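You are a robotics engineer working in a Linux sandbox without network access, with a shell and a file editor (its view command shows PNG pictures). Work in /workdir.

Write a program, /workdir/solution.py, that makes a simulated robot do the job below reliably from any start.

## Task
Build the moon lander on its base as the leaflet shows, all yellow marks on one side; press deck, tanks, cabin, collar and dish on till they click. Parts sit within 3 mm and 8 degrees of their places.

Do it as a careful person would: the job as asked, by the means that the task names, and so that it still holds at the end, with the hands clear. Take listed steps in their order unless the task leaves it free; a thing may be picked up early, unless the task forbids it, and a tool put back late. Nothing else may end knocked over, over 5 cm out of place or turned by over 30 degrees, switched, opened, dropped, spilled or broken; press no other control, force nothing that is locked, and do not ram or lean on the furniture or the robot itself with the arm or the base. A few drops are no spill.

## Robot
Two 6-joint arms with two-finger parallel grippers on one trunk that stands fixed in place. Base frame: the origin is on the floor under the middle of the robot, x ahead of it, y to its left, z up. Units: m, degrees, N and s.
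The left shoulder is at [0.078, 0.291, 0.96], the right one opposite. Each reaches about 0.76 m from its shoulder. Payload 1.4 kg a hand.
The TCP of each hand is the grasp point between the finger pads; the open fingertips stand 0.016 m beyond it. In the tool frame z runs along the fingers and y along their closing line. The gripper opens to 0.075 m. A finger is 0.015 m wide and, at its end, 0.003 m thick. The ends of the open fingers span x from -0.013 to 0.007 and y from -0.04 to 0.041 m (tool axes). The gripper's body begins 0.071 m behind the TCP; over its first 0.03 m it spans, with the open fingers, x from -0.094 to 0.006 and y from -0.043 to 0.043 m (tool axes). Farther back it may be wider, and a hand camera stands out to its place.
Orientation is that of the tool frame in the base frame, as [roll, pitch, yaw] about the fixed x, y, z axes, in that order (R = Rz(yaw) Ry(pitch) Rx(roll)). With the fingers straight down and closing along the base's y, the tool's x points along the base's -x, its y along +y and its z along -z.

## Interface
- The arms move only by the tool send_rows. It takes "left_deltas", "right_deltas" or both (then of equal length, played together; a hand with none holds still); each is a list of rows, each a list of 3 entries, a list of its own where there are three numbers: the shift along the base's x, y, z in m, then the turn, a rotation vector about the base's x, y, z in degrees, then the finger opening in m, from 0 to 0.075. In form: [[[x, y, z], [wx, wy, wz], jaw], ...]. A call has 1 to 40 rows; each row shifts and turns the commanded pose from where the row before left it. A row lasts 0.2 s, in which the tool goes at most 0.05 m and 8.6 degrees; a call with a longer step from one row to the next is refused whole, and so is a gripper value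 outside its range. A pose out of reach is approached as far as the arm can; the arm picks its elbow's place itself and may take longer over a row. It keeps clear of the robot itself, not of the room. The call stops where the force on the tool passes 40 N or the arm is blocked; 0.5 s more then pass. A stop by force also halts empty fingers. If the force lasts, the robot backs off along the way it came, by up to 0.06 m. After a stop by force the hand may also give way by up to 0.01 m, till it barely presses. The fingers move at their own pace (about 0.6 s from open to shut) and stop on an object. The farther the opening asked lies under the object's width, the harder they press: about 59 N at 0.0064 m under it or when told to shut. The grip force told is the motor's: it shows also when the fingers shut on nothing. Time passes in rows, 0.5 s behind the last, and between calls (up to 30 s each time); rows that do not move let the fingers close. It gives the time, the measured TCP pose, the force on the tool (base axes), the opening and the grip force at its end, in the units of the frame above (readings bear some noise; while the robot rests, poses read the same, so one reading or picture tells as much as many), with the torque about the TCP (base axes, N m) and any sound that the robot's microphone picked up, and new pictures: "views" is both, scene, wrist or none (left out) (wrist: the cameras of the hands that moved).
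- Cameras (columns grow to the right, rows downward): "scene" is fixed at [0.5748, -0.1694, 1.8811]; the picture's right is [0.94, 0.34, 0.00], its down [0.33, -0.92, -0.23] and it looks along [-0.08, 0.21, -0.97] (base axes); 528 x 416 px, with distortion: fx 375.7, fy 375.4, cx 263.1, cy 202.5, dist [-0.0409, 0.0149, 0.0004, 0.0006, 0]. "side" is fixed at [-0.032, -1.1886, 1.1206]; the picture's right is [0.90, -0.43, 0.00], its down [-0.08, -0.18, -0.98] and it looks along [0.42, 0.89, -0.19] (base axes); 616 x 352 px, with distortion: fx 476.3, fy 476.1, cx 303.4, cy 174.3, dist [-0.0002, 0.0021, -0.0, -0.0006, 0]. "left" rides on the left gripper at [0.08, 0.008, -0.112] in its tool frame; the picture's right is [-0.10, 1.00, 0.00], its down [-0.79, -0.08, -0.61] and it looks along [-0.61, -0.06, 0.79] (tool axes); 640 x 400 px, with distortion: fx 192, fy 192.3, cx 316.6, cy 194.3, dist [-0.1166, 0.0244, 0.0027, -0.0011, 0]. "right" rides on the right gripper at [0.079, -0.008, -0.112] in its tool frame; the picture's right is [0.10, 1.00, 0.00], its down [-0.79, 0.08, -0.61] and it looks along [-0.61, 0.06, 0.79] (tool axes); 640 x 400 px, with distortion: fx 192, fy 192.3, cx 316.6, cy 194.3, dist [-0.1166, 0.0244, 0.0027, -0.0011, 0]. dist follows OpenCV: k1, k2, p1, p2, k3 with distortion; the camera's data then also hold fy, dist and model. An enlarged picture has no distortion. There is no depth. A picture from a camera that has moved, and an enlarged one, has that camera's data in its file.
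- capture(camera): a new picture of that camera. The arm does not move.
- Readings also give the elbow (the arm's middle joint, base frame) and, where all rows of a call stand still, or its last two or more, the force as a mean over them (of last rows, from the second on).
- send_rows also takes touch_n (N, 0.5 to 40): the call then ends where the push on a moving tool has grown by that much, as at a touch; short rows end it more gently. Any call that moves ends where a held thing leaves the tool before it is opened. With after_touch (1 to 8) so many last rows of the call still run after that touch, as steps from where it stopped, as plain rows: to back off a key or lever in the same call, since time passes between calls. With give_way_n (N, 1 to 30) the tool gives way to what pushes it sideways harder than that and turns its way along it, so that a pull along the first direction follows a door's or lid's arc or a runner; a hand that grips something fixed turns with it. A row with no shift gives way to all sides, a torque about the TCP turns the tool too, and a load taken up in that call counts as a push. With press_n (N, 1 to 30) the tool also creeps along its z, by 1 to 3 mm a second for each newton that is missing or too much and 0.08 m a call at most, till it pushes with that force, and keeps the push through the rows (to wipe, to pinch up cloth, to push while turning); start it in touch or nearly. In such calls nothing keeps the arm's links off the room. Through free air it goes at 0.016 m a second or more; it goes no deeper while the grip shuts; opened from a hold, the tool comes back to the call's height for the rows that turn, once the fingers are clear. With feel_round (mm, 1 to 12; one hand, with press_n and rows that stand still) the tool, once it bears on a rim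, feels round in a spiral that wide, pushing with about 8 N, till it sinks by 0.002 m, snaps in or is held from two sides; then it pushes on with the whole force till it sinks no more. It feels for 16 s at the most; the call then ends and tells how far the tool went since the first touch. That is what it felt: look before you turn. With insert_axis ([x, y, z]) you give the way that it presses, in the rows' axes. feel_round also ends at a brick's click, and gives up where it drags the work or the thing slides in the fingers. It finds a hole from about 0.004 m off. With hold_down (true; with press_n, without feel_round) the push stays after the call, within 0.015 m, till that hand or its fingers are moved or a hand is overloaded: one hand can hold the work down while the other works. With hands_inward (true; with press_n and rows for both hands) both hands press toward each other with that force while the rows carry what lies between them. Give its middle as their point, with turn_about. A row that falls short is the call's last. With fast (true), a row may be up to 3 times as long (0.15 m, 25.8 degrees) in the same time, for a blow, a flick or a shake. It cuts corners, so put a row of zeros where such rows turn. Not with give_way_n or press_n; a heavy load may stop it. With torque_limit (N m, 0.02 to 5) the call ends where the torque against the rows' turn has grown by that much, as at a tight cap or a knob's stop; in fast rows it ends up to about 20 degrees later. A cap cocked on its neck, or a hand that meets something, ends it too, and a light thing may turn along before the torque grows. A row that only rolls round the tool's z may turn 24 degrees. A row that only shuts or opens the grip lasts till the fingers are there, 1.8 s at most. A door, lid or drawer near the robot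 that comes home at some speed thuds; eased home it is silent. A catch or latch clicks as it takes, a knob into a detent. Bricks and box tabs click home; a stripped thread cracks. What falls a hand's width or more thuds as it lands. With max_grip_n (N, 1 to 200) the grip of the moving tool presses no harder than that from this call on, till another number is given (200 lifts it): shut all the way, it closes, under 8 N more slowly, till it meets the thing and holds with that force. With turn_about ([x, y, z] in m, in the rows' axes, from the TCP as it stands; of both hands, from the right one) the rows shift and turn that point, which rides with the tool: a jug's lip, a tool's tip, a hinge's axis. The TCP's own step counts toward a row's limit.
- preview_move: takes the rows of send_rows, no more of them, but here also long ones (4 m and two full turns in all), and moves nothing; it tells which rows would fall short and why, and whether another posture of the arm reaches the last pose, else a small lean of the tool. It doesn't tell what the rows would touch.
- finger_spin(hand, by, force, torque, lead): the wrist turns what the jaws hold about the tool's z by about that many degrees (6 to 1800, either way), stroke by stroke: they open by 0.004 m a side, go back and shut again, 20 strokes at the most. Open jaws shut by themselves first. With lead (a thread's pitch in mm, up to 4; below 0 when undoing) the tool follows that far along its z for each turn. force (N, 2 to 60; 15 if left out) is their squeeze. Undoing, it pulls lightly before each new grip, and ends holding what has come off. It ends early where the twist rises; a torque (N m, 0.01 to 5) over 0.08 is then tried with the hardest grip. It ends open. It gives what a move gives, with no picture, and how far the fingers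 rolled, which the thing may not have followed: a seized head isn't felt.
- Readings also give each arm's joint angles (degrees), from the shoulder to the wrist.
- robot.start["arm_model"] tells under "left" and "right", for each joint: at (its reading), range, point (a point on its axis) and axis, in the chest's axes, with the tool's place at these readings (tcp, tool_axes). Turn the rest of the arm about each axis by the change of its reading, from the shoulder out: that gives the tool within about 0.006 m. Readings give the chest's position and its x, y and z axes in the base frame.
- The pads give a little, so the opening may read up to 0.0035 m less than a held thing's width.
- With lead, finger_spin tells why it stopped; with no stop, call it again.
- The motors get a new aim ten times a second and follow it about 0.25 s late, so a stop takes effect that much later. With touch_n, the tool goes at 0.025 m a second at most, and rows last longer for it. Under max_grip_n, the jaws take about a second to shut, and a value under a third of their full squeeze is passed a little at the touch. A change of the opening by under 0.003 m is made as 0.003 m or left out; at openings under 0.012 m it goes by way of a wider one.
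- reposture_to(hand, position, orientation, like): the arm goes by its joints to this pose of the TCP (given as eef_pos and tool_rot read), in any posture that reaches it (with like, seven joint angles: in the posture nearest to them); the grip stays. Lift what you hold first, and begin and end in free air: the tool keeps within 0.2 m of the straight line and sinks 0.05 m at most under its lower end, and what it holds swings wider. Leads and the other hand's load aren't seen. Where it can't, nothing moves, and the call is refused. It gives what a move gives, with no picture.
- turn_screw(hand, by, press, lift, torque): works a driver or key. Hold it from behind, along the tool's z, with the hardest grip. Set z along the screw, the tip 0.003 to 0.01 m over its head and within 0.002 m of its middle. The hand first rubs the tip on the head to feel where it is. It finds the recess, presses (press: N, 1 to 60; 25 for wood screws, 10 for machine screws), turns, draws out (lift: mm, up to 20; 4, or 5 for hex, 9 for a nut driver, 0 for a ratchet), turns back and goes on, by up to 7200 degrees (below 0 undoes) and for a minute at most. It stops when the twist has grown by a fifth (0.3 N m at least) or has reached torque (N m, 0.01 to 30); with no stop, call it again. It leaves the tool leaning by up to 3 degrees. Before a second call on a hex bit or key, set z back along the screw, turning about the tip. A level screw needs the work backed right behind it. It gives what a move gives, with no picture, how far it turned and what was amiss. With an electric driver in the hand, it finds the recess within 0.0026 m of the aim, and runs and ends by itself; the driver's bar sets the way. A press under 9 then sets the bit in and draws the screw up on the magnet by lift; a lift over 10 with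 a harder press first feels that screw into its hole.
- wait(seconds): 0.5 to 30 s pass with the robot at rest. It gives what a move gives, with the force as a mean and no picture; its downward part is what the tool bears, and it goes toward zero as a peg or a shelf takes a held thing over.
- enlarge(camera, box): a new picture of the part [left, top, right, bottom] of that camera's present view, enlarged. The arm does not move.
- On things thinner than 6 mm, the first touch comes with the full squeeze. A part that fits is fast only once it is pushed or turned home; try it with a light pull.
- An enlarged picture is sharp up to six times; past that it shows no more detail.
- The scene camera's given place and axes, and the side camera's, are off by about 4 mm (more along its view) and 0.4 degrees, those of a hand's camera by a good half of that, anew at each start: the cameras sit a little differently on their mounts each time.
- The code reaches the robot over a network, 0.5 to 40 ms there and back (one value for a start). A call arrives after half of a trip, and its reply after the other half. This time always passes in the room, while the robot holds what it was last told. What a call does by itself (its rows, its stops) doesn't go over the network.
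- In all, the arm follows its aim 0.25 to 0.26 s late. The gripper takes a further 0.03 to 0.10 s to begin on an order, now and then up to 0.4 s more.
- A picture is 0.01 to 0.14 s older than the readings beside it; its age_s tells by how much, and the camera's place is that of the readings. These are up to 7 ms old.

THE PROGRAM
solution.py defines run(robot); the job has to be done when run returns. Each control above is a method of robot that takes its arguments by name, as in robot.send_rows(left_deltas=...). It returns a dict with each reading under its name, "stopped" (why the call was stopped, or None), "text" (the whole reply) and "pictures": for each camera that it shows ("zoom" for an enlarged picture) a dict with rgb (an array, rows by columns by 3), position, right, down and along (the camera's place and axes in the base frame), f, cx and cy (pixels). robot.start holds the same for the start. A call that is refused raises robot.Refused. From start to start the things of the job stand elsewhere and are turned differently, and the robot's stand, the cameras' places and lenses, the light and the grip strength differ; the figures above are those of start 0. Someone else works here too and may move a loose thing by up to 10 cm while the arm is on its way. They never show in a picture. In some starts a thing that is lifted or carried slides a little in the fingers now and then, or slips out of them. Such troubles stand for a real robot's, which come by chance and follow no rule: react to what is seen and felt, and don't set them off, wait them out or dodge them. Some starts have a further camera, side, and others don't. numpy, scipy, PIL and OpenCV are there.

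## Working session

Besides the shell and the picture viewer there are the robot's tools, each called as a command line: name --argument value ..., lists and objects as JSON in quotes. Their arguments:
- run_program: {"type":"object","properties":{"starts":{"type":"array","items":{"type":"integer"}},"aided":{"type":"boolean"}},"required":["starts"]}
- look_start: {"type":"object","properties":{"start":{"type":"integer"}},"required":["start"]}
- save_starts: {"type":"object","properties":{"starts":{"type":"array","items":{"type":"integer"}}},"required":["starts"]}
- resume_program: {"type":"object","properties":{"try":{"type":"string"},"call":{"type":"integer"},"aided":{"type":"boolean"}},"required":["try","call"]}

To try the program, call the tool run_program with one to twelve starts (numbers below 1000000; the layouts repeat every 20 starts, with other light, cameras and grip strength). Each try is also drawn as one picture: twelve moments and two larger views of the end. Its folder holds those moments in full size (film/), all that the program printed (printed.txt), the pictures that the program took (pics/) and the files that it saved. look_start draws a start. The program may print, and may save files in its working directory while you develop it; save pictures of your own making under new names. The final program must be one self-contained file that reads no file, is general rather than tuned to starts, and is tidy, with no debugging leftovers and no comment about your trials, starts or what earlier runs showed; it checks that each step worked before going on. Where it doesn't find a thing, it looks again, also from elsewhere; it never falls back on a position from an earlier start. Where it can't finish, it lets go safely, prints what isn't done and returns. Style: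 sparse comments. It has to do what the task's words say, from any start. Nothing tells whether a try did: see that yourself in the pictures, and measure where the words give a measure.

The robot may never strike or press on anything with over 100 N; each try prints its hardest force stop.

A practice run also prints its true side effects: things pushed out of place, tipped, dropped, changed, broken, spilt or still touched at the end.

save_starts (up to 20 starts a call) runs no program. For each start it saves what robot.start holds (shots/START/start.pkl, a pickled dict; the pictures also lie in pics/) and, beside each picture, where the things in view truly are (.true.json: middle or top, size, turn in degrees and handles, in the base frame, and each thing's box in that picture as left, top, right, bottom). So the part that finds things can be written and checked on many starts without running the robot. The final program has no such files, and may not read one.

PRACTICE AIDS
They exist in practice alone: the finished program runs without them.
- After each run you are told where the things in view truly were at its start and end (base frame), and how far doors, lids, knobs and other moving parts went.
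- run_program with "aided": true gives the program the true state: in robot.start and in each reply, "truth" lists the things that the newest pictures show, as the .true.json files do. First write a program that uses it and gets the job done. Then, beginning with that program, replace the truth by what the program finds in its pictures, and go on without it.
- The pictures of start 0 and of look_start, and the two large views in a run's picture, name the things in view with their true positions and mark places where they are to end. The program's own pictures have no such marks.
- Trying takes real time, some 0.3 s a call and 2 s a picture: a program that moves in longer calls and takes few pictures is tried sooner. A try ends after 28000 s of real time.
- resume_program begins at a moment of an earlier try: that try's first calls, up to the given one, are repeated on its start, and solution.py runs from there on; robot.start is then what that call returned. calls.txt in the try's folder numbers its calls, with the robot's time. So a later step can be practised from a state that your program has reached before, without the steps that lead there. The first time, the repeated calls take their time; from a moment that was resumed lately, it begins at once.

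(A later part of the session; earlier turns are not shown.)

```bash
cd /workdir; cat src/h_scan.py
```

```text
# Ranges of brightness, red less green and blue less green, in logarithms, once the light is allowed for.
PALETTE = {
    "table": [(-1.0, 0.5, 0.27, 0.37, -0.23, -0.12)],
    "mat": [(-1.1, 0.25, -0.5, -0.14, 0.1, 0.22)],
    "label": [(0.2, 0.8, 0.12, 0.25, -0.22, -0.06), (-2.0, 0.2, 0.05, 0.28, -0.25, 0.1)],
    "moon": [(-0.5, 0.38, 0.15, 0.21, 0.01, 0.06)],
    "wood": [(-1.3, 0.5, 0.22, 0.46, -0.46, -0.18)],
    "white": [(-0.2, 1.2, 0.07, 0.21, -0.04, 0.15), (-0.9, 0.1, -0.02, 0.24, -0.1, 0.13)],
    "cream": [(-0.7, 0.9, 0.13, 0.25, -0.11, 0.03)],
    "grey": [(-0.3, 0.6, 0.1, 0.17, 0.08, 0.14)],
    "chrome": [(-2.5, 1.2, -0.08, 0.24, -0.06, 0.2), (-2.5, -0.3, -0.55, 0.4, -0.25, 0.22)],
    "dark": [(-2.5, -0.1, -0.08, 0.21, 0.02, 0.2), (-2.5, -0.8, -0.55, 0.22, -0.04, 0.25)],
    "gold": [(-2.0, 0.7, -0.3, 0.55, -1.8, -0.42), (-2.0, -0.7, -0.35, 0.2, -0.5, -0.15)],
    "yellow": [(-0.9, 0.6, 0.12, 0.45, -1.9, -0.6)],
    "orange": [(-1.6, 0.3, 0.6, 1.15, -1.3, -0.25)],
    "red": [(-0.8, 0.3, 0.75, 1.45, -0.1, 0.1)],
    "copper": [(-2.0, 0.3, 0.42, 0.56, -0.42, -0.16), (-2.0, -0.7, 0.2, 0.56, -0.42, -0.1)],
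    "blue": [(-1.0, 1.2, -0.2, 0.16, 0.25, 0.95), (0.4, 1.2, 0.0, 0.16, 0.1, 0.3)]}
COLOURS = list(PALETTE)
MAT_TONE, TABLE_TONE = np.array([[-0.185, -0.315, 0.175], [0.185, 0.315, -0.175]], np.float32)
OUTLOOKS = np.array([turn(EZ, 137.508 * k) @ [np.sqrt(1 - z * z), 0, z] for k, z in enumerate(np.linspace(-1, 1, 130))])


def likeness(tones, colour):
    ranges = np.array(PALETTE[colour], np.float32)
    off = [np.maximum(np.maximum(r[::2] - tones, tones - r[1::2]), 0) * np.float32([7, 32, 32]) for r in ranges]
    return np.exp(-np.min([np.einsum("...c,...c", d, d) for d in off], 0))


def grown(mask, by):
    return cv2.dilate(mask.astype(np.uint8), cv2.getStructuringElement(cv2.MORPH_ELLIPSE, (2 * by + 1,) * 2)) > 0


def filled(mask):
    hull = cv2.convexHull(np.argwhere(mask)[:, ::-1].astype(np.int32)) if mask.any() else np.zeros((1, 2), np.int32)
    return cv2.fillConvexPoly(np.zeros(mask.shape, np.uint8), hull, 1) > 0


@functools.cache
def looks(shape, count=48):
    """For each outlook, points of the surface that show, their colours, and the area of the whole.
    Small patches of colour get more than their share of the points."""
    step, out = min(shape.radius / 16, 0.0018), []
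    grid = np.stack(np.meshgrid(*[np.arange(-shape.radius, shape.radius, step)] * 2, [-1]), -1).reshape(-1, 3)
    for outlook in OUTLOOKS:
        eye, rays = shape.centre + outlook, grid @ swing(EZ, outlook).T
        depth, colours = shape.cast(eye, rays)
        hit = np.flatnonzero(np.isfinite(depth))
        codes = np.array([COLOURS.index(c) for c in colours[hit]])
        order = np.argsort(codes, kind="stable")
        share = np.cumsum(np.bincount(codes)[codes[order]] ** -0.4)
        k = order[np.searchsorted(share, (np.arange(count) + np.arange(count) * 0.618 % 1) / count * share[-1])]
        out.append((outlook + rays[hit[k]] * depth[hit[k], None], codes[k], len(hit) * step ** 2))
    return [np.array(v) for v in zip(*out)]


def attitudes(kind):
    """Sets of orientations in which to look for a thing: one for each way it usually lies, and one for all others."""
    sets = [turn(EZ, np.arange(0, 360, 360 if kind.round and R[2, 2] > 0.99 else 8)) @ R for R in kind.rests]
    if kind.round:
        return sets + [np.array([swing(EZ, up) for up in OUTLOOKS])]
    yaws = turn(EZ, np.arange(0, 360, 18))
    return sets + [np.vstack([yaws @ swing(up, EZ) for up in OUTLOOKS])] * bool(kind.seats)


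def at_rest(kind, R):
    """What would point up, in the thing's own axes, in the nearest of the ways in which it usually lies."""
    up, ups = R[..., None, 2, :], np.array([rest[2] for rest in kind.rests])
    if kind.round:
        ups = unit(up * [1, 1, 0]) * norm(ups[:, :2])[:, None] + ups * EZ
    ups = np.broadcast_to(ups, up.shape[:-2] + ups.shape[-2:])
    return np.take_along_axis(ups, angle(up, ups).argmin(-1)[..., None, None], -2)[..., 0, :]


def unrest(kind, R):
    return angle(R[..., 2, :], at_rest(kind, R))


def levelled(part):
    R = swing(part.T[:3, :3] @ at_rest(part.kind, part.T[:3, :3]), EZ) @ part.T[:3, :3]
    return frame(R, part.centre - R @ part.shape.centre)


class Scan:
    """A view from above, with the evidence at each pixel that a part of each colour lies there."""

    def __init__(self, view, world, known):
        self.view, self.world, self.known = view, world, list(known)
        self.small = small = view.halved()
        image = np.log(cv2.GaussianBlur(small.rgb.astype(np.float32), (0, 0), 0.5) + 5)
        tones = np.dstack([image.mean(2), image[..., 0] - image[..., 1], image[..., 2] - image[..., 1]])
        self.depth, codes = np.full(tones.shape[:2], np.inf), np.zeros(tones.shape[:2], int)
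        for thing in known:
            at, depth, colours = self.rendered(thing)
            nearer = depth < self.depth[at]
            self.depth[at], codes[at] = np.where(nearer, depth, self.depth[at]), np.where(nearer, colours, codes[at])
        shown = ~grown(small.rgb.max(2) == 0, 2)
        tones -= np.median(tones[shown & (codes == COLOURS.index("mat"))], 0) - MAT_TONE
        table = (likeness(tones, "table") > 0.5) & (codes == 0)
        if table.sum() > 1000:
            tones -= (np.median(tones[table], 0) - TABLE_TONE) / 2
        tones[(small.rgb > 248).sum(2) > 1] = 0.8, 0.14, 0.07
        self.like = np.array([likeness(tones, colour) for colour in COLOURS])
        self.plain = np.max([self.like[k] * grown(codes == k, 2) for k in np.unique(codes)], 0)
        lit = (self.like[:2].max(0) > 0.5) & (tones[..., 0] > -0.35)
        floor = (lit.sum(1) < 0.4 * shown.sum(1)) & ~np.logical_or.accumulate((codes > 0).any(1)[::-1])[::-1]
        self.top, self.open = ~np.logical_or.accumulate(floor)[:, None] & shown, shown
        border = grown(cv2.Canny((codes + 20 * self.top).astype(np.uint8) * 6, 1, 1), 2)
        self.plain[border] = cv2.morphologyEx(self.plain, cv2.MORPH_CLOSE, np.ones((3, 3)))[border]
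        cover = self.depth < small.T[2, 3] - world.mat.T[2, 3] - 0.02
        against = (1 - self.like) * (0.4 + 0.6 * self.plain) * np.where(cover, 0.15, 1).astype(np.float32)
        self.evidence = np.where(self.top, self.like * (1 - self.plain) - against, 0.8 * self.like - 0.5)
        self.shut(~shown)

    def shut(self, mask):
        self.open &= ~mask
        self.evidence[:, mask], self.blurs = -0.15, {}

    def rendered(self, thing):
        """The pixels that a thing covers, how far below the camera it is there, and its colours."""
        view = self.small
        uv = view.pixels(thing.corners)
        low, high = (np.clip(v, 0, view.size).astype(int) for v in (uv.min(0), uv.max(0) + 2))
        rows, columns = np.mgrid[low[1]:high[1], low[0]:high[0]].reshape(2, -1)
        rays, T = view.rays(np.c_[columns, rows]), inv(thing.T) @ view.T
        depth, colours = thing.shape.cast(T[:3, 3], rays / rays[:, 2:] @ T[:3, :3].T)
        hit = np.isfinite(depth)
        return (rows[hit], columns[hit]), depth[hit], np.array([COLOURS.index(c) for c in colours[hit]], int)

    def claim(self, part):
        mask = np.zeros(self.open.shape, bool)
        mask[self.rendered(part)[0]] = True
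        self.shut(grown(mask, 1))
        self.known.append(part)

    def blobs(self, colours, least):
        """Patches of these colours that nothing explains."""
        mask = self.evidence[colours].max(0) > 0.4
        count, labels = cv2.connectedComponents(grown(cv2.medianBlur(mask.astype(np.uint8), 3), 4).astype(np.uint8))
        sizes = np.bincount(labels[mask], minlength=count) * (2 * GRAIN) ** 2
        return [(labels == k) & mask for k in range(1, count) if sizes[k] > least]

    def merit(self, kind, R, centres, blur):
        """How well the colours fit a part in each orientation R, for each of the points that go with it."""
        if blur not in self.blurs:
            self.blurs[blur] = np.array([cv2.GaussianBlur(e, (0, 0), blur) for e in self.evidence])
        view, (_, height, width) = self.small, self.evidence.shape
        middle = centres.mean(-2)
        outlook = (np.einsum("nji,nj->ni", R, view.T[:3, 3] - middle * np.ones((len(R), 1))) @ OUTLOOKS.T).argmax(1)
        points, codes, area = (v[outlook] for v in looks(kind.shape))
        anchor = view.pixels(middle)[..., None, :]
        pixels = np.rint(view.pixels(middle[..., None, :] + points @ R.transpose(0, 2, 1))).astype(np.int32)
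        index = (codes * height + pixels[..., 1]) * width + pixels[..., 0]
        shifts = np.rint(view.pixels(centres) - anchor).astype(np.int32) @ [1, width]
        shifts = np.broadcast_to(shifts, (len(R), shifts.shape[-1]))
        means = [self.blurs[blur].take(index[k:k + 60, None] + shifts[k:k + 60, :, None], mode="clip").mean(2)
                 for k in range(0, len(R), 60)]
        size = np.sqrt(area / looks(kind.shape)[2].mean())
        return np.vstack(means) * size[:, None]

    def guesses(self, kind, blob, R):
        """The poses near the orientations R, all unlike, that fit the colours of a blob best, each with its merit."""
        rng, shape = np.random.default_rng(0), kind.shape
        step = int(np.clip(shape.radius / (20 * GRAIN), 2, 5))
        pixels = np.argwhere(grown(blob, int(shape.radius / (10 * GRAIN)))[::step, ::step])[:, ::-1] * step
        below = self.depth[blob]
        level = self.view.T[2, 3] - np.median(below) if np.isfinite(below).mean() > 0.5 else self.world.mat.T[2, 3]
        centres = self.small.on_plane(pixels, level + 0.4 * shape.radius)
        merit = self.merit(kind, R, centres, 0.75 * step)
        tilt = 0.12 * (unrest(kind, R).max() > 1)
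        best = np.argsort(-merit.max(1))[:45]
        R, centres = R[best], centres[merit[best].argmax(1)]
        for size in (1, 1, 0.7, 0.7, 0.5, 0.5, 0.3, 0.3):
            twist = rng.normal(size=(len(R), 24, 6)) * size * [0.002, 0.002, 0, tilt, tilt, 0.09] * rng.random((len(R), 24, 1))
            twist[:, 0] = 0
            T = nudged(frame(R, centres)[:, None], twist)
            merit = self.merit(kind, T[..., :3, :3].reshape(-1, 3, 3), T[..., :3, 3].reshape(-1, 1, 3), 1.0).reshape(len(R), -1)
            T = T[np.arange(len(R)), merit.argmax(1)]
            R, centres = T[:, :3, :3], T[:, :3, 3]
        chosen, axes = [], [2] if kind.round else [0, 1, 2]
        for k in np.argsort(-merit.max(1)):
            if all(angle(R[k].T[axes], U[:3, :3].T[axes]).max() > 16 + 12 * kind.round or norm(apply(U, shape.centre) - centres[k]) > 0.008
                   for _, U in chosen):
                chosen.append((merit[k].max(), frame(R[k], centres[k] - R[k] @ shape.centre)))
        return chosen[:8 if kind.round else 5]

    def grounded(self, kind, T):
        """The pose moved along the line of sight to the lowest place that has room for the part."""
        points = apply(T, kind.shape.points[kind.shape.lot < 200 / len(kind.shape.lot)])
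        points -= 0.002 * unit((points - points.mean(0)) * [1, 1, 0])
        ray = self.view.T[:3, 3] - apply(T, kind.shape.centre)
        rises = self.world.mat.T[2, 3] + MAT.low[2] - points[:, 2].min() + np.arange(0, 0.13, 0.0005)
        shifts = rises[:, None] * ray / ray[2]
        fixed = [thing for thing in self.known if not thing.kind or thing.seat is not None]
        give = [0.0002 if thing.shape in (MAT, BASE) else 0.003 for thing in fixed]
        free = (gaps(points + shifts[:, None], np.zeros(len(points)), fixed, 0.001) + give).min(1) > 0
        return shifted(T, shifts[free.argmax()])

    def oddity(self, part):
        """How unlikely it is that a part lies as it does: legs lean on things, and others tip down over edges."""
        tilt = unrest(part.kind, part.T[:3, :3])
        if tilt < 0.1 or part.kind.name == "leg":
            return min(tilt / 60, 0.08)
        level = self.grounded(part.kind, levelled(part))
        raised = (part.centre - apply(level, part.shape.centre))[2]
        return min(tilt / 15, 0.06 if tilt < 45 and raised < 0.0005 else 0.35) + np.clip(60 * raised, 0, 0.1)

    def judged(self, kind, T, tilt):
        """The part fitted to the picture near a pose, with a score from its edges and colours."""
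        T = self.grounded(kind, T)
        part = Thing(kind.shape, T, kind)
        others = [(thing.shape, thing.T, 0.0) for thing in self.known[1:]]
        sights = [Sight(self.view.around(part.corners, 30), kind.shape, others)]
        found = fit(sights, T, hinged(T, frame(p=part.centre), [2, 2, 0.3], [tilt, tilt, 8]), 2)
        part.T = self.grounded(kind, found.T)
        at, depth, codes = self.rendered(part)
        shows = self.open[at] & (depth < self.depth[at] + 0.004)
        mask = np.zeros(self.open.shape, bool)
        mask[at] = True
        missed = self.evidence[:, grown(mask, 5) & ~grown(mask, 1) & self.top].max(0, initial=0).sum()
        colour = (self.evidence[codes, *at][shows].sum() - 0.7 * missed) / max(shows.sum(), 0.5 * len(shows), 1)
        odd = self.oddity(part)
        part.why = found.score, colour, odd  #DEV
        return found.score + colour - odd, part

    def best_of(self, kind, guesses):
        top = max(merit for merit, _ in guesses)
        poses = [T for merit, T in guesses if merit > 0.65 * top]
        if kind.ways == 1 and kind.name != "leg":
            poses += [max(guesses, key=lambda guess: guess[0])[1] @ frame(turn(EZ, 180))]
        fits = [self.judged(kind, T, 6.0 if unrest(kind, T[:3, :3]) > 0.1 else 0.001) for T in poses]
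        for _, part in sorted(fits, key=lambda pair: -pair[0])[:2 * bool(kind.seats)]:
            fits += [self.judged(kind, part.T, 14.0), self.judged(kind, levelled(part), 0.001)]
        for sc, q in fits * bool(os.environ.get("W")): log("      ", round(sc, 2), np.round(q.why, 2), np.round(q.T[2, :3], 2), np.round(q.centre, 3))  #DEV
        return max(fits, key=lambda pair: pair[0])

    def leaflet(self):
        """Shuts out the card that leans behind the mat, and gives the room that it takes."""
        mat = self.world.mat.T
        white = self.evidence[[COLOURS.index("white"), COLOURS.index("cream")]].max(0) > 0.3
        rows, columns = np.nonzero(white)
        white[rows, columns] = apply(inv(mat), self.small.on_plane(np.c_[columns, rows], mat[2, 3]))[:, 0] > MAT.high[0] + 0.01
        card = largest(white)
        if card.any(0).sum() * 2 * GRAIN < 0.15:
            return []
        self.shut(grown(filled(card), 3))
        hull = cv2.approxPolyDP(cv2.convexHull(np.argwhere(card)[:, ::-1].astype(np.int32)), 2, True)[:, 0]
        hull = self.small.on_plane(hull, mat[2, 3] + MAT.low[2])
        a, b = max(zip(hull, np.roll(hull, 1, 0)), key=lambda ends: min(abs((ends[0] - ends[1])[1]), 0.12) - (ends[0] + ends[1])[0] / 4)
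        along = unit(b - a) * np.sign((b - a)[1])
        T = frame(np.stack([np.cross(along, EZ), along, EZ], 1) @ turn(EY, 30), (a + b) / 2)
        return [box_thing((0, -norm(b - a) / 2 - 0.01, 0), (0.03, norm(b - a) / 2 + 0.01, 0.28), T)]

    def find(self, kind, count):
        """Up to so many things of a kind."""
        _, codes, area = looks(kind.shape)
        colours = np.flatnonzero(np.bincount(codes.ravel()) > 0.08 * codes.size)
        found, guesses, fits = [], {}, {}
        while len(found) < count:
            merits = {}
            for blob in self.blobs(colours, 0.2 * np.median(area)):
                key = np.flatnonzero(blob).tobytes()
                if key not in guesses:
                    guesses[key] = [guess for R in attitudes(kind) for guess in self.guesses(kind, blob, R)]
                merits[key] = max(merit for merit, _ in guesses[key])
            score, part = 0, None
            for key in sorted(merits, key=merits.get, reverse=True)[:6]:
                if merits[key] > max(0.5 * max(merits.values()), 0.05) and score < 1.55:
                    fits[key] = fits.get(key) or self.best_of(kind, guesses[key])
                    score, part = max((score, part), fits[key], key=lambda pair: pair[0])
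            log("  found", kind.name, round(score, 2), part and np.round(part.why, 2), np.round(list(merits.values()), 2), [round(float(fits[k][0]), 2) for k in merits if k in fits])  #DEV
            if score < 0.6:
                break
            part.score = score  #DEV
            found.append(part)
            self.claim(part)
            fits = {key: pair for key, pair in fits.items() if norm(pair[1].centre - part.centre) > 2 * kind.shape.radius}
        return found
```

```bash
cd /workdir; cat src/i_work.py
```

```text
# ---------------------------------------------------------------- moving and looking

def raised(T, by):
    return shifted(T, by * EZ)


class Handling:
    """Moves the arms among the things, and measures with their cameras."""

    def __init__(self, robot):
        self.robot, self.world = Controls(robot), None
        self.arms = [Arm(self.robot, name) for name in HANDS]

    def other(self, arm):
        return self.arms[self.arms[0] is arm]

    def carried(self):
        for arm in self.arms:
            if arm.part:
                arm.part.T = arm.load

    def route(self, arm, q, jaw):
        """Postures that lead to q, with the least detour that keeps clear of everything."""
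        self.carried()
        things = self.world.things(arm.part) + [Thing(*item) for item in self.other(arm).shapes()]
        balls, radii = hand_at(np.eye(4), jaw)[::2], RADII[::2]
        balls, radii = np.vstack([balls, BALLS[SIDES == 0]]), np.r_[radii, RADII[SIDES == 0]]
        if arm.part:
            points = apply(inv(arm.grip.T), arm.part.shape.points[arm.part.shape.lot < 80 / len(arm.part.shape.lot)])
            balls, radii = np.vstack([balls, points]), np.r_[radii, np.zeros(len(points))]
        detours = [np.array([-out, -up, 0, 0, 0, 0.0]) for out in (0, 20) for up in (0, 4, 8, 14, 22, 32)]
        best = -np.inf, None
        for first, last in sorted(itertools.product(detours, detours), key=lambda pair: abs(np.array(pair)).sum()):
            corners = [arm.links, arm.links + first, q + last, q]
            path = np.vstack([corners[:1]] + [np.linspace(a, b, int((abs(b - a) / [4.5, 2.8, 4, 7, 7, 8]).max()) + 2)[1:]
                                              for a, b in zip(corners, corners[1:]) if (a != b).any()])
            at = apply(arm.pose_at(path), balls)
            gap = gaps(at, radii, things, 0.03).min(1)
            need = [0.7 * gap[k] + 0.25 * norm(at - at[k]).min(1) for k in (0, -1)]
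            spare = (gap - np.minimum(np.min(need, 0), 0.028)).min()
            if spare > best[0]:
                best = spare, path[1:]
            if spare > -0.001:
                break
        log("  route", arm.name, "spare", round(best[0] / MM, 1), "rows", len(best[1]), first[:2], last[:2])  #DEV
        if best[0] < -0.022:
            raise Hitch(f"the {arm.name} arm finds no free way")
        return best[1]

    def park(self, arm):
        if abs(arm.q - PARK).max() > 5:
            arm.trim = np.eye(4)
            arm.follow(self.route(arm, PARK, arm.width), hold=0)

    def travel(self, arm, T, jaw=None, alone=True):
        if alone:
            self.park(self.other(arm))
        arm.trim = np.eye(4)
        q = arm.joints_for(T)
        if not np.isfinite(q).all():
            raise Hitch(f"the {arm.name} arm cannot reach")
        arm.follow(self.route(arm, q, arm.width if jaw is None else jaw), jaw)

    def blockers(self, arm, *but):
        """What may hide something from an arm's camera, apart from its own hand."""
        things = [self.world.base, self.world.rack] + self.world.parts
        return ([(t.shape, t.T, 0.0 if t.seat is not None or not t.kind else 0.001) for t in things
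                 if t and t not in but and t is not arm.part]
                + [(shape, T, 0.001) for shape, T in self.other(arm).shapes()])

    def locate(self, arm, marks, root=None, least=0.25):
        """Finds where the arm's camera is; marks pairs its views with things whose places are known."""
        self.carried()
        prior, own, sights = arm.pose @ arm.mount, arm.camera_spread(), []
        for view, things in marks:
            view = copy.copy(view)
            if arm.part:
                view.riders = view.riders + [(arm.part.shape, inv(prior) @ arm.load, 0.001)]
            sights += [Sight(view, t.shape, self.blockers(arm, t), t.T) for t in things]
        for scale in (1, 2.5):
            found = fit(sights, prior, scale * (own if root is None else root))
            if found.score > least:
                arm.learn(found.T, 4 * found.cov if root is None else spread(50, 20) ** 2)
                for view, _ in marks:
                    view.T = found.T
                return found.T
        raise Hitch(f"the {arm.name} camera does not show what it should")

    def orient(self, arm):
        return self.locate(arm, [(arm.picture(), self.world.fixtures + self.world.fitted(["deck"]))])

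    def calibrate(self, arm):
        """Finds how the camera sits on the hand, by the fingers, and the play of the joints that bear no weight."""
        tips = np.array([[0, y * arm.width / 2, z] for y in (-1, 1) for z in (0.016, -0.02)])
        view = arm.picture(apply(arm.pose, tips), 0.012)
        view.riders = []
        sights = [Sight(view, shape, [], T) for shape, T in hand_shapes(np.eye(4), arm.width)[:2]]
        found = fit(sights, arm.mount, spread(2.5, 0)[:, :3])
        if found.score > 0.35:
            arm.mount = found.T
        self.orient(arm)
        sway, changes = np.array([1.6, 0, 0, 0, 2.5, 0]), []
        for way in (1, -1, 1):
            arm.follow([arm.links + way * sway])
            expected, change = arm.pose @ arm.mount, arm.camera_change()[:, [0, 4]]
            twist = between(expected, self.orient(arm))
            changes.append(-way * np.linalg.lstsq(np.linalg.solve(SLOP, change), np.linalg.solve(SLOP, twist))[0] / 2)
        arm.slack[[0, 4]] = np.mean(changes[1:], 0).clip(0, 0.5)
        arm.play = arm.slack.copy()
        arm.errors[:6] += arm.slack
        log("  PLAY", arm.name, np.round(changes[1:], 3).ravel())  #DEV

    def inspect(self, arm, part, shift=3.0, degrees=4.0):
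        """Measures a part that lies free."""
        view = arm.picture(part.corners, 0.004 * shift)
        level = angle(part.T[:3, 2], EZ) < 3
        root = hinged(part.T, frame(p=part.centre), [shift, shift, 1 if level else 2],
                      [1 if level else degrees] * 2 + [degrees])
        found = fit([Sight(view, part.shape, self.blockers(arm, part))], part.T, root)
        if found.score < 0.3:
            raise Hitch(f"the {part.kind.name} is not where it was")
        part.T = found.T

    def measure_load(self, arm, view=None, scale=1.0):
        """Measures how the part sits in the fingers."""
        self.carried()
        part = arm.part
        view = view or arm.picture(part.corners, 0.008)
        for wider in (scale, 3):
            root = hinged(part.T, arm.pose @ frame(p=PAD), np.multiply([1.5, 0.8, 1.5], wider), np.multiply([2.5, 4, 2.5], wider))
            found = fit([Sight(view, part.shape, self.blockers(arm))], part.T, root)
            if found.score > 0.3:
                part.T, arm.grip = found.T, Grip(inv(found.T) @ arm.pose, arm.grip.width, 0.0, arm.grip.firm)
                return
        raise Hitch(f"the {part.kind.name} is not seen in the hand")

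    def close(self, arm, part, grip):
        arm.set_jaw(0)
        log("  closed on", round(arm.width / MM, 1), "of", round(grip.width / MM, 1))  #DEV
        if not max(grip.width - 0.0045, 0.0007) < arm.width < grip.width + 0.003:
            raise Hitch(f"the fingers missed the {part.kind.name}")
        held = inv(arm.pose) @ part.T
        planned = inv(grip.T)
        held = frame(swing(held[:3, :3] @ planned[1, :3], EY)) @ held
        held = shifted(held, -apply(held @ grip.T, PAD)[1] * EY)
        arm.part, arm.grip = part, Grip(inv(held), grip.width, 0.0, grip.firm)

    def let_go(self, arm, opening):
        self.carried()
        arm.send([arm.rest()] * 2)
        arm.set_jaw(opening)
        arm.part = arm.grip = None

    def lift(self, arm, by=HOVER):
        arm.follow(arm.straight(raised(arm.pose, by)), hold=1)


# ---------------------------------------------------------------- the steps of a plan

class Steps(Handling):

    def pick(self, part, move):
        arm, grip = move.arm, move.grip
        part.T = move.T
        self.travel(arm, raised(part.T @ grip.T, HOVER), move.opening)
        self.orient(arm)
        self.inspect(arm, part)
        goal = part.T @ grip.T
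        if norm(between(arm.pose, goal)[:2]) > 0.003:
            arm.follow(arm.straight(raised(goal, HOVER - 0.005)), hold=1)
        arm.follow(arm.straight(raised(goal, 0.004), 0.007))
        self.inspect(arm, part, 1.5, 2.0)
        arm.settle(part.T @ grip.T, 0.002)
        self.close(arm, part, grip)
        self.lift(arm)
        self.measure_load(arm)

    def set_down(self, part, move):
        arm = move.arm
        self.travel(arm, raised(move.T @ arm.grip.T, HOVER))
        self.orient(arm)
        self.measure_load(arm)
        goal = move.T @ arm.grip.T
        arm.follow(arm.straight(raised(goal, 0.004), 0.007))
        self.sink(arm, apply(arm.load, part.shape.corners)[:, 2].min() - self.world.mat.T[2, 3] + 0.002)
        self.let_go(arm, move.opening)
        part.T = shifted(move.T, between(move.T, part.T)[:3] * [1, 1, 0])
        self.lift(arm)

    def sink(self, arm, by):
        """Lowers the hand by the shoulder alone, so that the wrist stays as it is."""
        step = -by / leverage(arm.side, arm.links, arm.pose[:3, 3])[2, 1] * np.eye(6)[1]
        arm.follow(arm.links + step * np.linspace(0, 1, int(abs(by) / 0.003) + 2)[1:, None])

    def hand_over(self, part, move):
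        taker, giver, grip = move.arm, self.other(move.arm), move.grip
        self.travel(giver, move.T @ giver.grip.T)
        self.measure_load(giver)
        self.travel(taker, backed(part.T @ grip.T), move.opening, alone=False)
        marks = [part] + [Thing(*item) for item in giver.shapes()[:2]]
        for back, shift in ((0.014, 5.0), (0.0, 1.5), (0.0, 1.0)):
            view = taker.picture(part.corners, 0.004 * shift + 0.004)
            self.locate(taker, [(view, marks[:1])], hinged(view.T, frame(p=part.centre), shift, 0.7 * shift))
            goal = backed(part.T @ grip.T, back)
            if norm(between(taker.pose, goal)[:3]) > 0.005:
                taker.follow(taker.straight(goal, 0.006))
            taker.settle(goal, 0.0012)
        self.close(taker, part, grip)
        giver.part = None
        self.let_go(giver, giver.grip.width + 0.008)
        giver.follow(giver.straight(backed(giver.pose)), hold=0)
        self.park(giver)
        self.measure_load(taker)

    def study(self, arm, seat):
        """Measures seat and part in one picture; gives the part's pose in the axes of the seat."""
        self.carried()
        part, carrier = arm.part, self.world.carrier(arm.part.kind)
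        socket = apply(part.T, part.shape.corners[norm(part.shape.corners[:, :2]) < 0.07])
        view = arm.picture(np.vstack([socket, seat[:3, 3]]), 0.016)
        below = [self.world.carrier(carrier.kind)] if carrier.kind and carrier.kind.round else []
        marks = [(view, [carrier] + below)]
        if not carrier.kind:
            marks.append((arm.picture(), self.world.fixtures))
        self.locate(arm, marks)
        self.measure_load(arm, view, 0.6)
        found = inv(seat) @ part.T
        log("  STUDY", np.round(found[:3, 3] / MM, 2), np.round(np.degrees(rotvec(found[:3, :3])), 1), "F", arm.force)  #DEV
        return found

    def align(self, arm, seat):
        """Brings the socket to where lowering the shoulder takes it onto the peg."""
        kind = arm.part.kind
        top = apply(seat, kind.peg * EZ)
        for attempt in range(14):
            found = self.study(arm, seat)
            mouth = arm.load[:3, 3]
            J = leverage(arm.side, arm.links, mouth)[:3, :3]
            slant = J[:, 1] / J[2, 1]
            height = mouth[2] - top[2]
            miss = (mouth - top - (height + 0.0007) * slant)[:2]
            turned = np.degrees(norm(rotvec(found[:3, :3])[:2 if kind.round else 3]))
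            log("  miss", np.round(miss / MM, 2), "height", round(height / MM, 1), "turned", round(turned, 1))  #DEV
            if norm(miss) < (0.8 + 0.06 * attempt) * MM and turned < 2 + 0.15 * attempt and height < 0.012:
                break
            goal = shifted(seat, top - seat[:3, 3] + 0.007 * slant) @ arm.grip.T
            if height > 0.016 or turned > 1.8 + 0.15 * attempt:
                arm.follow(arm.straight(raised(goal, 0.002), 0.006))
                continue
            flat = J[:2] - np.outer(slant[:2], J[2])
            step = np.zeros(6)
            step[[0, 2]] = np.linalg.solve(flat[:, [0, 2]], -miss)
            step[:3] *= norm(flat.T) * abs(step[:3]) > 0.0004
            after = height + J[2] @ step[:3]
            if not 0.0025 < after < 0.011:
                step[1] = (0.007 - after) / J[2, 1]
            arm.follow([arm.links + step])
        return height

    def engage(self, arm, seat):
        """Lowers the socket onto its peg, and tries again where it comes down beside it."""
        kind = arm.part.kind
        for _ in range(5):
            by = self.align(arm, seat) + min(kind.peg, 0.008)
            for _ in range(3):
                self.sink(arm, by)
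                found = self.study(arm, seat)
                aside, above = norm(found[:2, 3]), found[2, 3] - kind.peg
                log("  NOTE sunk aside", round(aside / MM, 1), "above", round(above / MM, 1))  #DEV
                if above < -0.0015 and aside < (0.006 if kind.name == "bell" else 0.002):
                    return found
                if aside > 0.0015 + max(above - 0.001, 0) * 0.5:
                    break
                by = 0.005
            self.sink(arm, min(above, 0) - 0.012)
        raise Hitch(f"the {kind.name} does not find its peg")

    def push(self, arm, seat, forces):
        """Aims the part at its seat, and then past it with each force in turn, till it clicks."""
        mouth, clicks = apply(inv(arm.pose), arm.load[:3, 3]), self.robot.clicks
        q = arm.trimmed(shifted(arm.load, seat[:3, 3] - arm.load[:3, 3]) @ arm.grip.T, mouth, 180)
        lead = q + arm.drag.mean(0) + np.ptp(arm.drag, axis=0) / 2 * np.eye(6)[1]
        past = windup(arm.side, q, seat[:3, 3], -EZ)
        aims, reached = list(np.linspace(arm.aim, lead, 4)[1:]), 0
        for force in forces:
            aims += [lead + f * past for f in [*np.arange(reached, force, 2.5), force, force]]
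            try:
                arm.send(aims)
            except Stop:
                return
            log("  pushed", force, "F", arm.force)  #DEV
            aims, reached = [], force
            if self.robot.clicks > clicks:
                break
        arm.send([lead + f * past for f in np.linspace(reached, 1, int(reached / 6) + 2)[1:]])

    def fit(self, part, move):
        arm, kind, seat = move.arm, part.kind, move.T
        self.travel(arm, raised(seat, kind.peg + 0.025) @ arm.grip.T)
        self.orient(arm)
        clicks = self.robot.clicks
        if self.engage(arm, seat)[2, 3] > 0.014:
            arm.follow(arm.straight(raised(seat, 0.004) @ arm.grip.T, 0.004))
            self.study(arm, seat)
        for attempt in range(3):
            self.push(arm, seat, (13, 19, 25, 31) if kind.clicks else (4 + 4 * attempt,))
            height = self.study(arm, seat)[2, 3]
            if self.robot.clicks > clicks if kind.clicks else height < 0.0013:
                break
        else:
            raise Hitch(f"the {kind.name} does not go home")
        self.let_go(arm, move.opening)
        part.T, part.seat = seat, move.seat
        self.lift(arm)
        view = arm.picture(part.corners, 0.012)
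        found = fit([Sight(view, part.shape, self.blockers(arm, part))], seat, spread(1.5, 2))
```

```bash
cd /workdir; cat dev.py ds.py sv.py solution.py; cat runs/012_start8/solution.py; cat p1.py p2.py; cat al.sh lg.sh sf.py
```

```text
import glob,pickle,sys,time,os,json
for _k in('OMP_NUM_THREADS','OPENBLAS_NUM_THREADS'): os.environ[_k]='1'
from PIL import Image
for _f in sorted(glob.glob('/workdir/src/*.py')): exec(compile(open(_f).read(),_f,'exec'))
np.set_printoptions(precision=4,suppress=True,linewidth=200)
def load(name):
    d=pickle.load(open(name+'.pkl','rb'));d['rgb']=np.array(Image.open(name+'.png').convert('RGB'));return d
def overlay(view,items,others=(),scale=1,gain=1.4,col=(255,0,255),spacing=3):
    im=cv2.resize(np.clip(view.rgb*float(gain),0,255).astype(np.uint8),None,fx=scale,fy=scale,interpolation=cv2.INTER_CUBIC)
    for it in items:
        sh,T=it[:2]
        k,uv,n=visible_edges(view,sh,T,[o for o in others if o[1] is not T],spacing/scale)
        for u in np.round((uv+.5)*scale-.5).astype(int): im[u[1],u[0]]=it[2] if len(it)>2 else col
    return im
def montage(ims,out,cols=2):
    h=max(i.shape[0] for i in ims);w=max(i.shape[1] for i in ims);rows=-(-len(ims)//cols)
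    M=np.zeros((h*rows,w*cols,3),np.uint8)
    for j,im in enumerate(ims): M[j//cols*h:j//cols*h+im.shape[0],j%cols*w:j%cols*w+im.shape[1]]=im
    Image.fromarray(M).save(out)

TRUE={'engine bell':'bell','landing leg':'leg','solar wing':'wing','moon rover':'rover','descent deck':'deck','orange lander tank':'orange tank','white lander tank':'white tank','crew cabin':'cabin','docking collar':'collar','dish antenna':'dish'}
def true_part(t):
    k=KINDS[TRUE[t['name']]]
    R=turn(EZ,t['yaw']+(90 if k.name in('deck','cabin') else 0))@turn(EX,t['tilt'])
    return Thing(k.shape,frame(R,np.array(t['centre'])-R@k.shape.centre),k)
def mat_at(s):
    c={12:(.466,-.10),14:(.465,.08),17:(.413,-.03)}.get(s%20) or pickle.load(open('/workdir/mats.pkl','rb'))[s%20][:2,3]
    return frame(p=[*c,.749])
def true_world(s):
    from tr import truth
    M=mat_at(s);w=World(Thing(MAT,M),Thing(BASE,M@frame(p=[.03,0,0])),Thing(RACK,M@frame(p=[.115,-.27,0])))
    w.parts=[true_part(t) for t in truth(s%20)]
    w.clutter=[box_thing((0,-.3,0),(.01,.25,.25),M@frame(turn(EY,35),[.19,0,-.009]))]
    return w

cv2.setNumThreads(1)
class LOG: f=None;t=0;n=0;t0=time.time()
def log(*a):
    if LOG.f: print(f'{LOG.t:6.1f}',*a,file=LOG.f,flush=True)
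def start_log(): LOG.f=open('out.txt','w');os.makedirs('dbg',exist_ok=True)
def log_reply(arm,r):
    LOG.t=r.get('time_s',LOG.t);ex=[l for l in r['text'].split('\n') if not l.startswith(('left_','right_','chest','time_s','left joints allow','right joints allow','truth'))]
    if arm in('capture','enlarge'): ex=[l for l in ex if 'heard' in l]
    if ex or r.get('stopped'): log('  REPLY',arm,r.get('stopped'),ex)
def keep(obj,name):
    for v in (obj if isinstance(obj,(list,tuple)) else obj.values() if isinstance(obj,dict) else [obj]):
        if isinstance(v,View): v.blurs={}
    pickle.dump(obj,open(name,'wb'))

NAMES={MAT:'mat',BASE:'base',RACK:'rack',PALM:'palm',CAMERA:'camera',FINGERS[1]:'f1',FINGERS[-1]:'f-1',**{k.shape:n for n,k in KINDS.items()}}
SHAPES={n:s for s,n in NAMES.items()}
def log_fit(sights,prior,root,best):
    if not LOG.f or not getattr(LOG,'fits',1): return
    LOG.n+=1;d=between(prior,best.T);nm=lambda L:[(NAMES[s],T,g) for s,T,g in L if s in NAMES]
    log(f'  fit#{LOG.n}','+'.join(NAMES[s.shape] for s in sights),'cam' if sights[0].T is not None else 'obj',f'score {best.score:.2f} n {best.count} strain {best.strain:.1f}',np.round(d[:3]/MM,1),np.round(np.degrees(d[3:]),1))
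    views=list({id(s.view):s.view for s in sights}.values())
    if views[0].size[0]>700: return
    S=[(views.index(s.view),NAMES[s.shape],nm(s.others),s.T,s.spacing) for s in sights]
    V=[dict(png=cv2.imencode('.webp',v.rgb,[cv2.IMWRITE_WEBP_QUALITY,97])[1],f=v.f,c=v.c,dist=v.dist,T=v.T,size=v.size,given=v.given,riders=nm(v.riders)) for v in views]
    pickle.dump((V,S,prior,root,best.T),open(f'dbg/{LOG.n}.pkl','wb'))
def load_fit(run,n):
    V,S,prior,root,X=pickle.load(open(glob.glob(f'/workdir/runs/{run}*/dbg/{n}.pkl')[0],'rb'));views=[];un=lambda L:[(SHAPES[s],T,g) for s,T,g in L]
    for d in V:
        v=View.__new__(View);v.__dict__.update(d);v.rgb=cv2.imdecode(d['png'],1);v.blurs={};v.riders=un(d['riders']);views.append(v)
    return [Sight(views[i],SHAPES[n],un(o),T,sp) for i,n,o,T,sp in S],prior,root,X
def draw_fit(sights,X,gain=1.5,im=None,col=(255,0,255)):
    v=sights[0].view
    if im is None: im=np.clip(v.rgb*float(gain),0,255).astype(np.uint8)
    for s in sights:
        if s.view is v:
            for u in np.round(s.edges(X)[1]).astype(int): im[u[1]:u[1]+2,u[0]:u[0]+2]=col
    return im

def log_follow(arm,before,way,aim,motor,n,hold):
    if LOG.f:
        with open('moves.txt','a') as f: print(LOG.t,arm.side,n,hold,*np.r_[before,way,aim,motor,arm.q].round(3),file=f)
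        log('  follow',arm.name,'step',np.round(motor-before,2),'miss',np.round(arm.q-motor,2))
from sv import *
from tr import truth
import dev
dev.LOG.f=sys.stdout if os.environ.get('V') else None;dev.LOG.fits=0
ORDER=['deck','cabin','wing','bell','dish','orange tank','white tank','rover','collar','leg']
def detect(s):
    d=survey(s);whole,mat=d['whole'],d['mat']
    w=World(Thing(MAT,mat),None,None);t0=time.time()
    whole.T=fit([Sight(whole,MAT,[],mat)],whole.T,spread(6,.4)).T
    S=Scan(whole,w,w.fixtures);S.leaflet()
    w.base,w.rack=(Thing(k.shape,S.find(k,1)[0].T) for k in FIXTURES)
    S=Scan(whole,w,w.fixtures);w.clutter=S.leaflet();tt=[time.time()-t0]
    if os.environ.get('V'): print('   base',np.round(between(mat@frame(p=[.03,0,0]),w.base.T)*[1e3,1e3,1e3,57,57,57],1),'rack',np.round(between(mat@frame(p=[.115,-.27,0]),w.rack.T)*[1e3,1e3,1e3,57,57,57],1),'leaflet',[(np.round(c.T[:3,3]-mat[:3,3],3),round(heading(c.T)),round(c.shape.high[1]*2,2)) for c in w.clutter])
    ev=np.clip(S.evidence.max(0)*127+127,0,255).astype(np.uint8);Image.fromarray(ev).save('v/ev.png')
    for n in ORDER:
        t0=time.time();w.parts+=S.find(KINDS[n],len(KINDS[n].seats));tt.append(time.time()-t0)
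    print(s,'n',len(w.parts),'time',round(sum(tt)),[(p.kind.name,round(float(p.score),2),round(float(p.why[0]),2)) for p in w.parts if p.score<1.15])
    return whole,w
if __name__=='__main__':
  ims=[]
  for s in map(int,sys.argv[1:]):
    whole,w=detect(s);shift=np.median([min((p.centre-t['centre'] for p in w.parts if p.kind.name==TRUE[t['name']]),key=norm,default=np.zeros(3)) for t in truth(s%20)],0);shift[2]=w.mat.T[2,3]-.749
    for t in truth(s%20):
        c=np.array(t['centre'])+shift;k=TRUE[t['name']];P=[p for p in w.parts if p.kind.name==k]
        if not P: print('   MISSING',k);continue
        p=min(P,key=lambda p:norm(p.centre-c));e=(p.centre-c)/MM;tilt=angle(p.T[:3,2],EZ)
        bad=norm(e[:2])>5 or abs(e[2])>3 or abs(tilt-t['tilt'])>4 or (k in('deck','cabin','wing') and abs((heading(p.T)-heading(true_part(t).T)+180)%360-180)>5)
        if bad or os.environ.get('V'): print('  ','BAD' if bad else '',k,np.round(e,1),'tilt',round(tilt),t['tilt'],'up',np.round(p.T[2,:3],2),np.round(p.why,2))
    pickle.dump([(p.kind.name,p.T) for p in w.parts],open(f'v/parts{s}.pkl','wb'))
    ims.append(overlay(whole,[(p.shape,p.T) for p in w.parts],[(t.shape,t.T,0) for t in (w.rack,w.base)],gain=1.1)[150:880])
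  montage(ims[:3],'v/a.png',1)
from dev import *
def survey(s):
    f=glob.glob(f'/workdir/runs/*_start{s}/survey.pkl')[-1]
    d=pickle.load(open(f,'rb'));d['whole'].riders=[];d['wide'].riders=[];return d
SETS=[20,21,22,23,24,26,28,31,34,35,36,37,39,8,10]
if __name__=='__main__':
    ims=[survey(int(s))['whole'].rgb for s in sys.argv[1:]]
    print(ims[0].shape)
    montage(ims,'v/a.png',1)
import sys; sys.path.insert(0,'/workdir')
from dev import *
def run(robot):
    start_log();B=Steps(robot)
    for a in B.arms: a.resume();a.follow([PARK],0.05,hold=0)
    wide=take_picture(B.robot,'scene',None);mat=find_mat(wide);whole=overview(B.robot,wide,mat)
    wide.blurs={};pickle.dump(dict(wide=wide,mat=mat,whole=whole),open('survey.pkl','wb'))
import sys; sys.path.insert(0,'/workdir')
from dev import *
import traceback
ONLY=None
def run(robot):
    start_log();B=Steps(robot)
    for a in B.arms: a.resume();a.follow([PARK],0.05,hold=0)
    wide=take_picture(robot,'scene',None);mat=find_mat(wide);whole=overview(robot,wide,mat)
    wide.blurs={};pickle.dump(dict(wide=wide,mat=mat,whole=whole,truth=robot.start.get('truth')),open('survey.pkl','wb'))
    w=B.world=World(Thing(MAT,mat),Thing(BASE,mat@frame(p=[.03,0,0])),Thing(RACK,mat@frame(p=[.115,-.27,0])))
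    w.clutter=[box_thing((0,-.3,0),(.01,.25,.25),mat@frame(turn(EY,35),[.19,0,-.009]))]
    whole.T=fit([Sight(whole,t.shape,[],t.T) for t in w.fixtures],whole.T,spread(6,.4)).T
    s=int(os.getcwd().split('start')[-1].split('_')[0]);shift=mat[:3,3]-mat_at(s)[:3,3]
    from tr import truth
    for t in truth(s%20):
        p=true_part(t);p.T=shifted(p.T,shift);f=fit([Sight(whole.around(p.corners,50),p.shape)],p.T,hinged(p.T,frame(p=p.centre),[6,6,.5],[.5,.5,3] if t['tilt']==0 else 8));p.T=f.T;w.parts.append(p)
    whole.blurs={}
    try:
      for a in B.arms:
        B.travel(a,frame(leaning(turn(EZ,a.side*15)@EY,-EZ,20),apply(mat,np.array([-.03,-.16*a.side,.13]))),0.05);B.calibrate(a);B.orient(a)
      for step in STEPS:
        for part in w.loose(step):
            if ONLY and part.kind.name not in ONLY or part.kind.name=='leg': continue
            holder=None;P=Plan(w,B.arms,part,[])
            while part.seat is None:
                m=P.next_move(holder)
                if m is None: log('NO PLAN',part.kind.name);break
                log('==',part.kind.name,m.verb,m.arm.name,round(m.cost,1),'q',np.round(m.arm.joints_for(m.T@m.grip.T)))
                getattr(B,m.verb.replace(' ','_'))(part,m)
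                holder=m.arm if m.arm.part else None
    except Hitch: log(traceback.format_exc())
    log('cpu',time.process_time(),'real',time.time()-LOG.t0)
from dev import *
class R_: pass
def sim(s,only=None):
    w=true_world(s);r=R_();r.start=pickle.load(open(f'shots/{s}/start.pkl','rb'));arms=[Arm(r,h) for h in HANDS];out=[]
    for step in STEPS:
        for part in w.loose(step):
            t0=time.process_time();holder=None;txt=[];seat=None
            if not only or part.kind.name in only:
              for n in range(8):
                m=Plan(w,arms,part,[]).next_move(holder) if holder is None else P.next_move(holder)
                if holder is None: P=Plan(w,arms,part,[])
                if m is None: txt.append('NONE');break
                T=m.T@m.grip.T;lean=angle(T[:3,2],-EZ)
                txt.append(f"{m.verb[0]}{m.arm.name[0].upper()}"+(f"{m.cost:.0f}" if n==0 or m.verb=='fit' else '')+(f"/{lean:.0f}" if m.verb=='fit' else ''))
                if m.verb=='fit': seat=m.seat;break
                part.T=m.T
                if m.verb=='set down': holder=None
                else: holder=m.arm;holder.grip=m.grip
              out.append(f"{part.kind.name[:2]}:{'-'.join(txt)}"+(f"({time.process_time()-t0:.0f}s)" if time.process_time()-t0>4 else ''))
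            S=w.seats(part.kind);seat=list(S)[0] if seat is None else seat;part.T=S[seat];part.seat=seat
    print(s,w.base.T[:2,3].round(2),' '.join(out),flush=True)
if __name__=='__main__':
  for s in eval(sys.argv[1]): sim(s,sys.argv[2:])
from dev import *
class R_: pass
for s in eval(sys.argv[1]):
    w=true_world(s);r=R_();r.start=pickle.load(open(f'shots/{s}/start.pkl','rb'));arms=[Arm(r,h) for h in HANDS];out=[];out2=[]
    for step in STEPS:
        for part in w.loose(step):
            P=Plan(w,arms,part,[]);k=part.kind
            if not w.fitted([k.name]):
                firm=np.array([g.firm for g in k.grips])
                c=np.array([(P.fitting(a,P.grips[firm],P.widths[firm])[0]+P.costs[firm]).min((1,2)) for a in arms])
                if c.min(0).max()>1.5: out.append(k.name[:2]+':'+' '.join(f'{a:.0f}|{b:.0f}' for a,b in c.T))
            c=[(P.reaching(a,part.T[None],P.grips,P.widths)[0]+P.costs).min() for a in arms]
            if min(c)>2.5: out2.append(f'{k.name[:2]}@{part.centre[0]:.2f},{part.centre[1]:.2f},t{angle(part.T[:3,2],EZ):.0f}:{min(c):.0f}')
            S=w.seats(part.kind);seat=list(S)[0];part.T=S[seat];part.seat=seat
    print(s,w.base.T[:2,3].round(2),'FIT',' '.join(out).replace('inf','-'),' PICK',' '.join(out2),flush=True)
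#!/bin/bash
# al.sh run [from to]: one line per alignment step
/workdir/lg.sh "$@" | awk '/==|REPLY|pushed|closed|PLAY|NO PLAN|Hitch|Error|NOTE|cpu/{if(s)print s; s=""; print; next} /STUDY/{sub(/.*STUDY /,""); sub(/ F.*/,""); st=$0; if(p)s=s" | "p; p="S"st; next} / miss .* height/{sub(/.* miss /,""); sub(/ height /," h"); sub(/ turned /," t"); s=s" | "$0; p=""; next} {if(p){s=s" | "p;p=""}} END{print s}' | cut -c1-${WW:-900}
#!/bin/bash
# lg.sh run [from to] : condensed log
f=$(ls -d /workdir/runs/$1*/out.txt | head -1)
awk -v a=${2:-0} -v b=${3:-99999} '($1+0>=a && $1+0<=b) || !($1 ~ /^[0-9.]+$/)' $f | sed -E 's/ +/ /g; s/\[ /[/g; s/ \]/]/g; s/\. / /g; s/\.\]/]/g' | cut -c1-${W:-170}
# sf.py run cols scale n[+m] ...   draws logged fits
from dev import *
run,cols,scale=sys.argv[1],int(sys.argv[2]),float(sys.argv[3]);ims=[]
for a in sys.argv[4:]:
    im=None
    for n,col in zip(a.split('+'),((255,0,255),(255,255,0),(0,255,0))):
        S,prior,root,X=load_fit(run,n.rstrip('r'));im=draw_fit(S,X,im=im,col=col) if n[-1]!='r' else np.clip(S[0].view.rgb*1.5,0,255).astype(np.uint8)
    cv2.putText(im,a,(4,18),0,.6,(255,255,255),2);ims.append(cv2.resize(im,None,fx=scale,fy=scale,interpolation=cv2.INTER_AREA))
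montage(ims,'v/a.png',cols)
```

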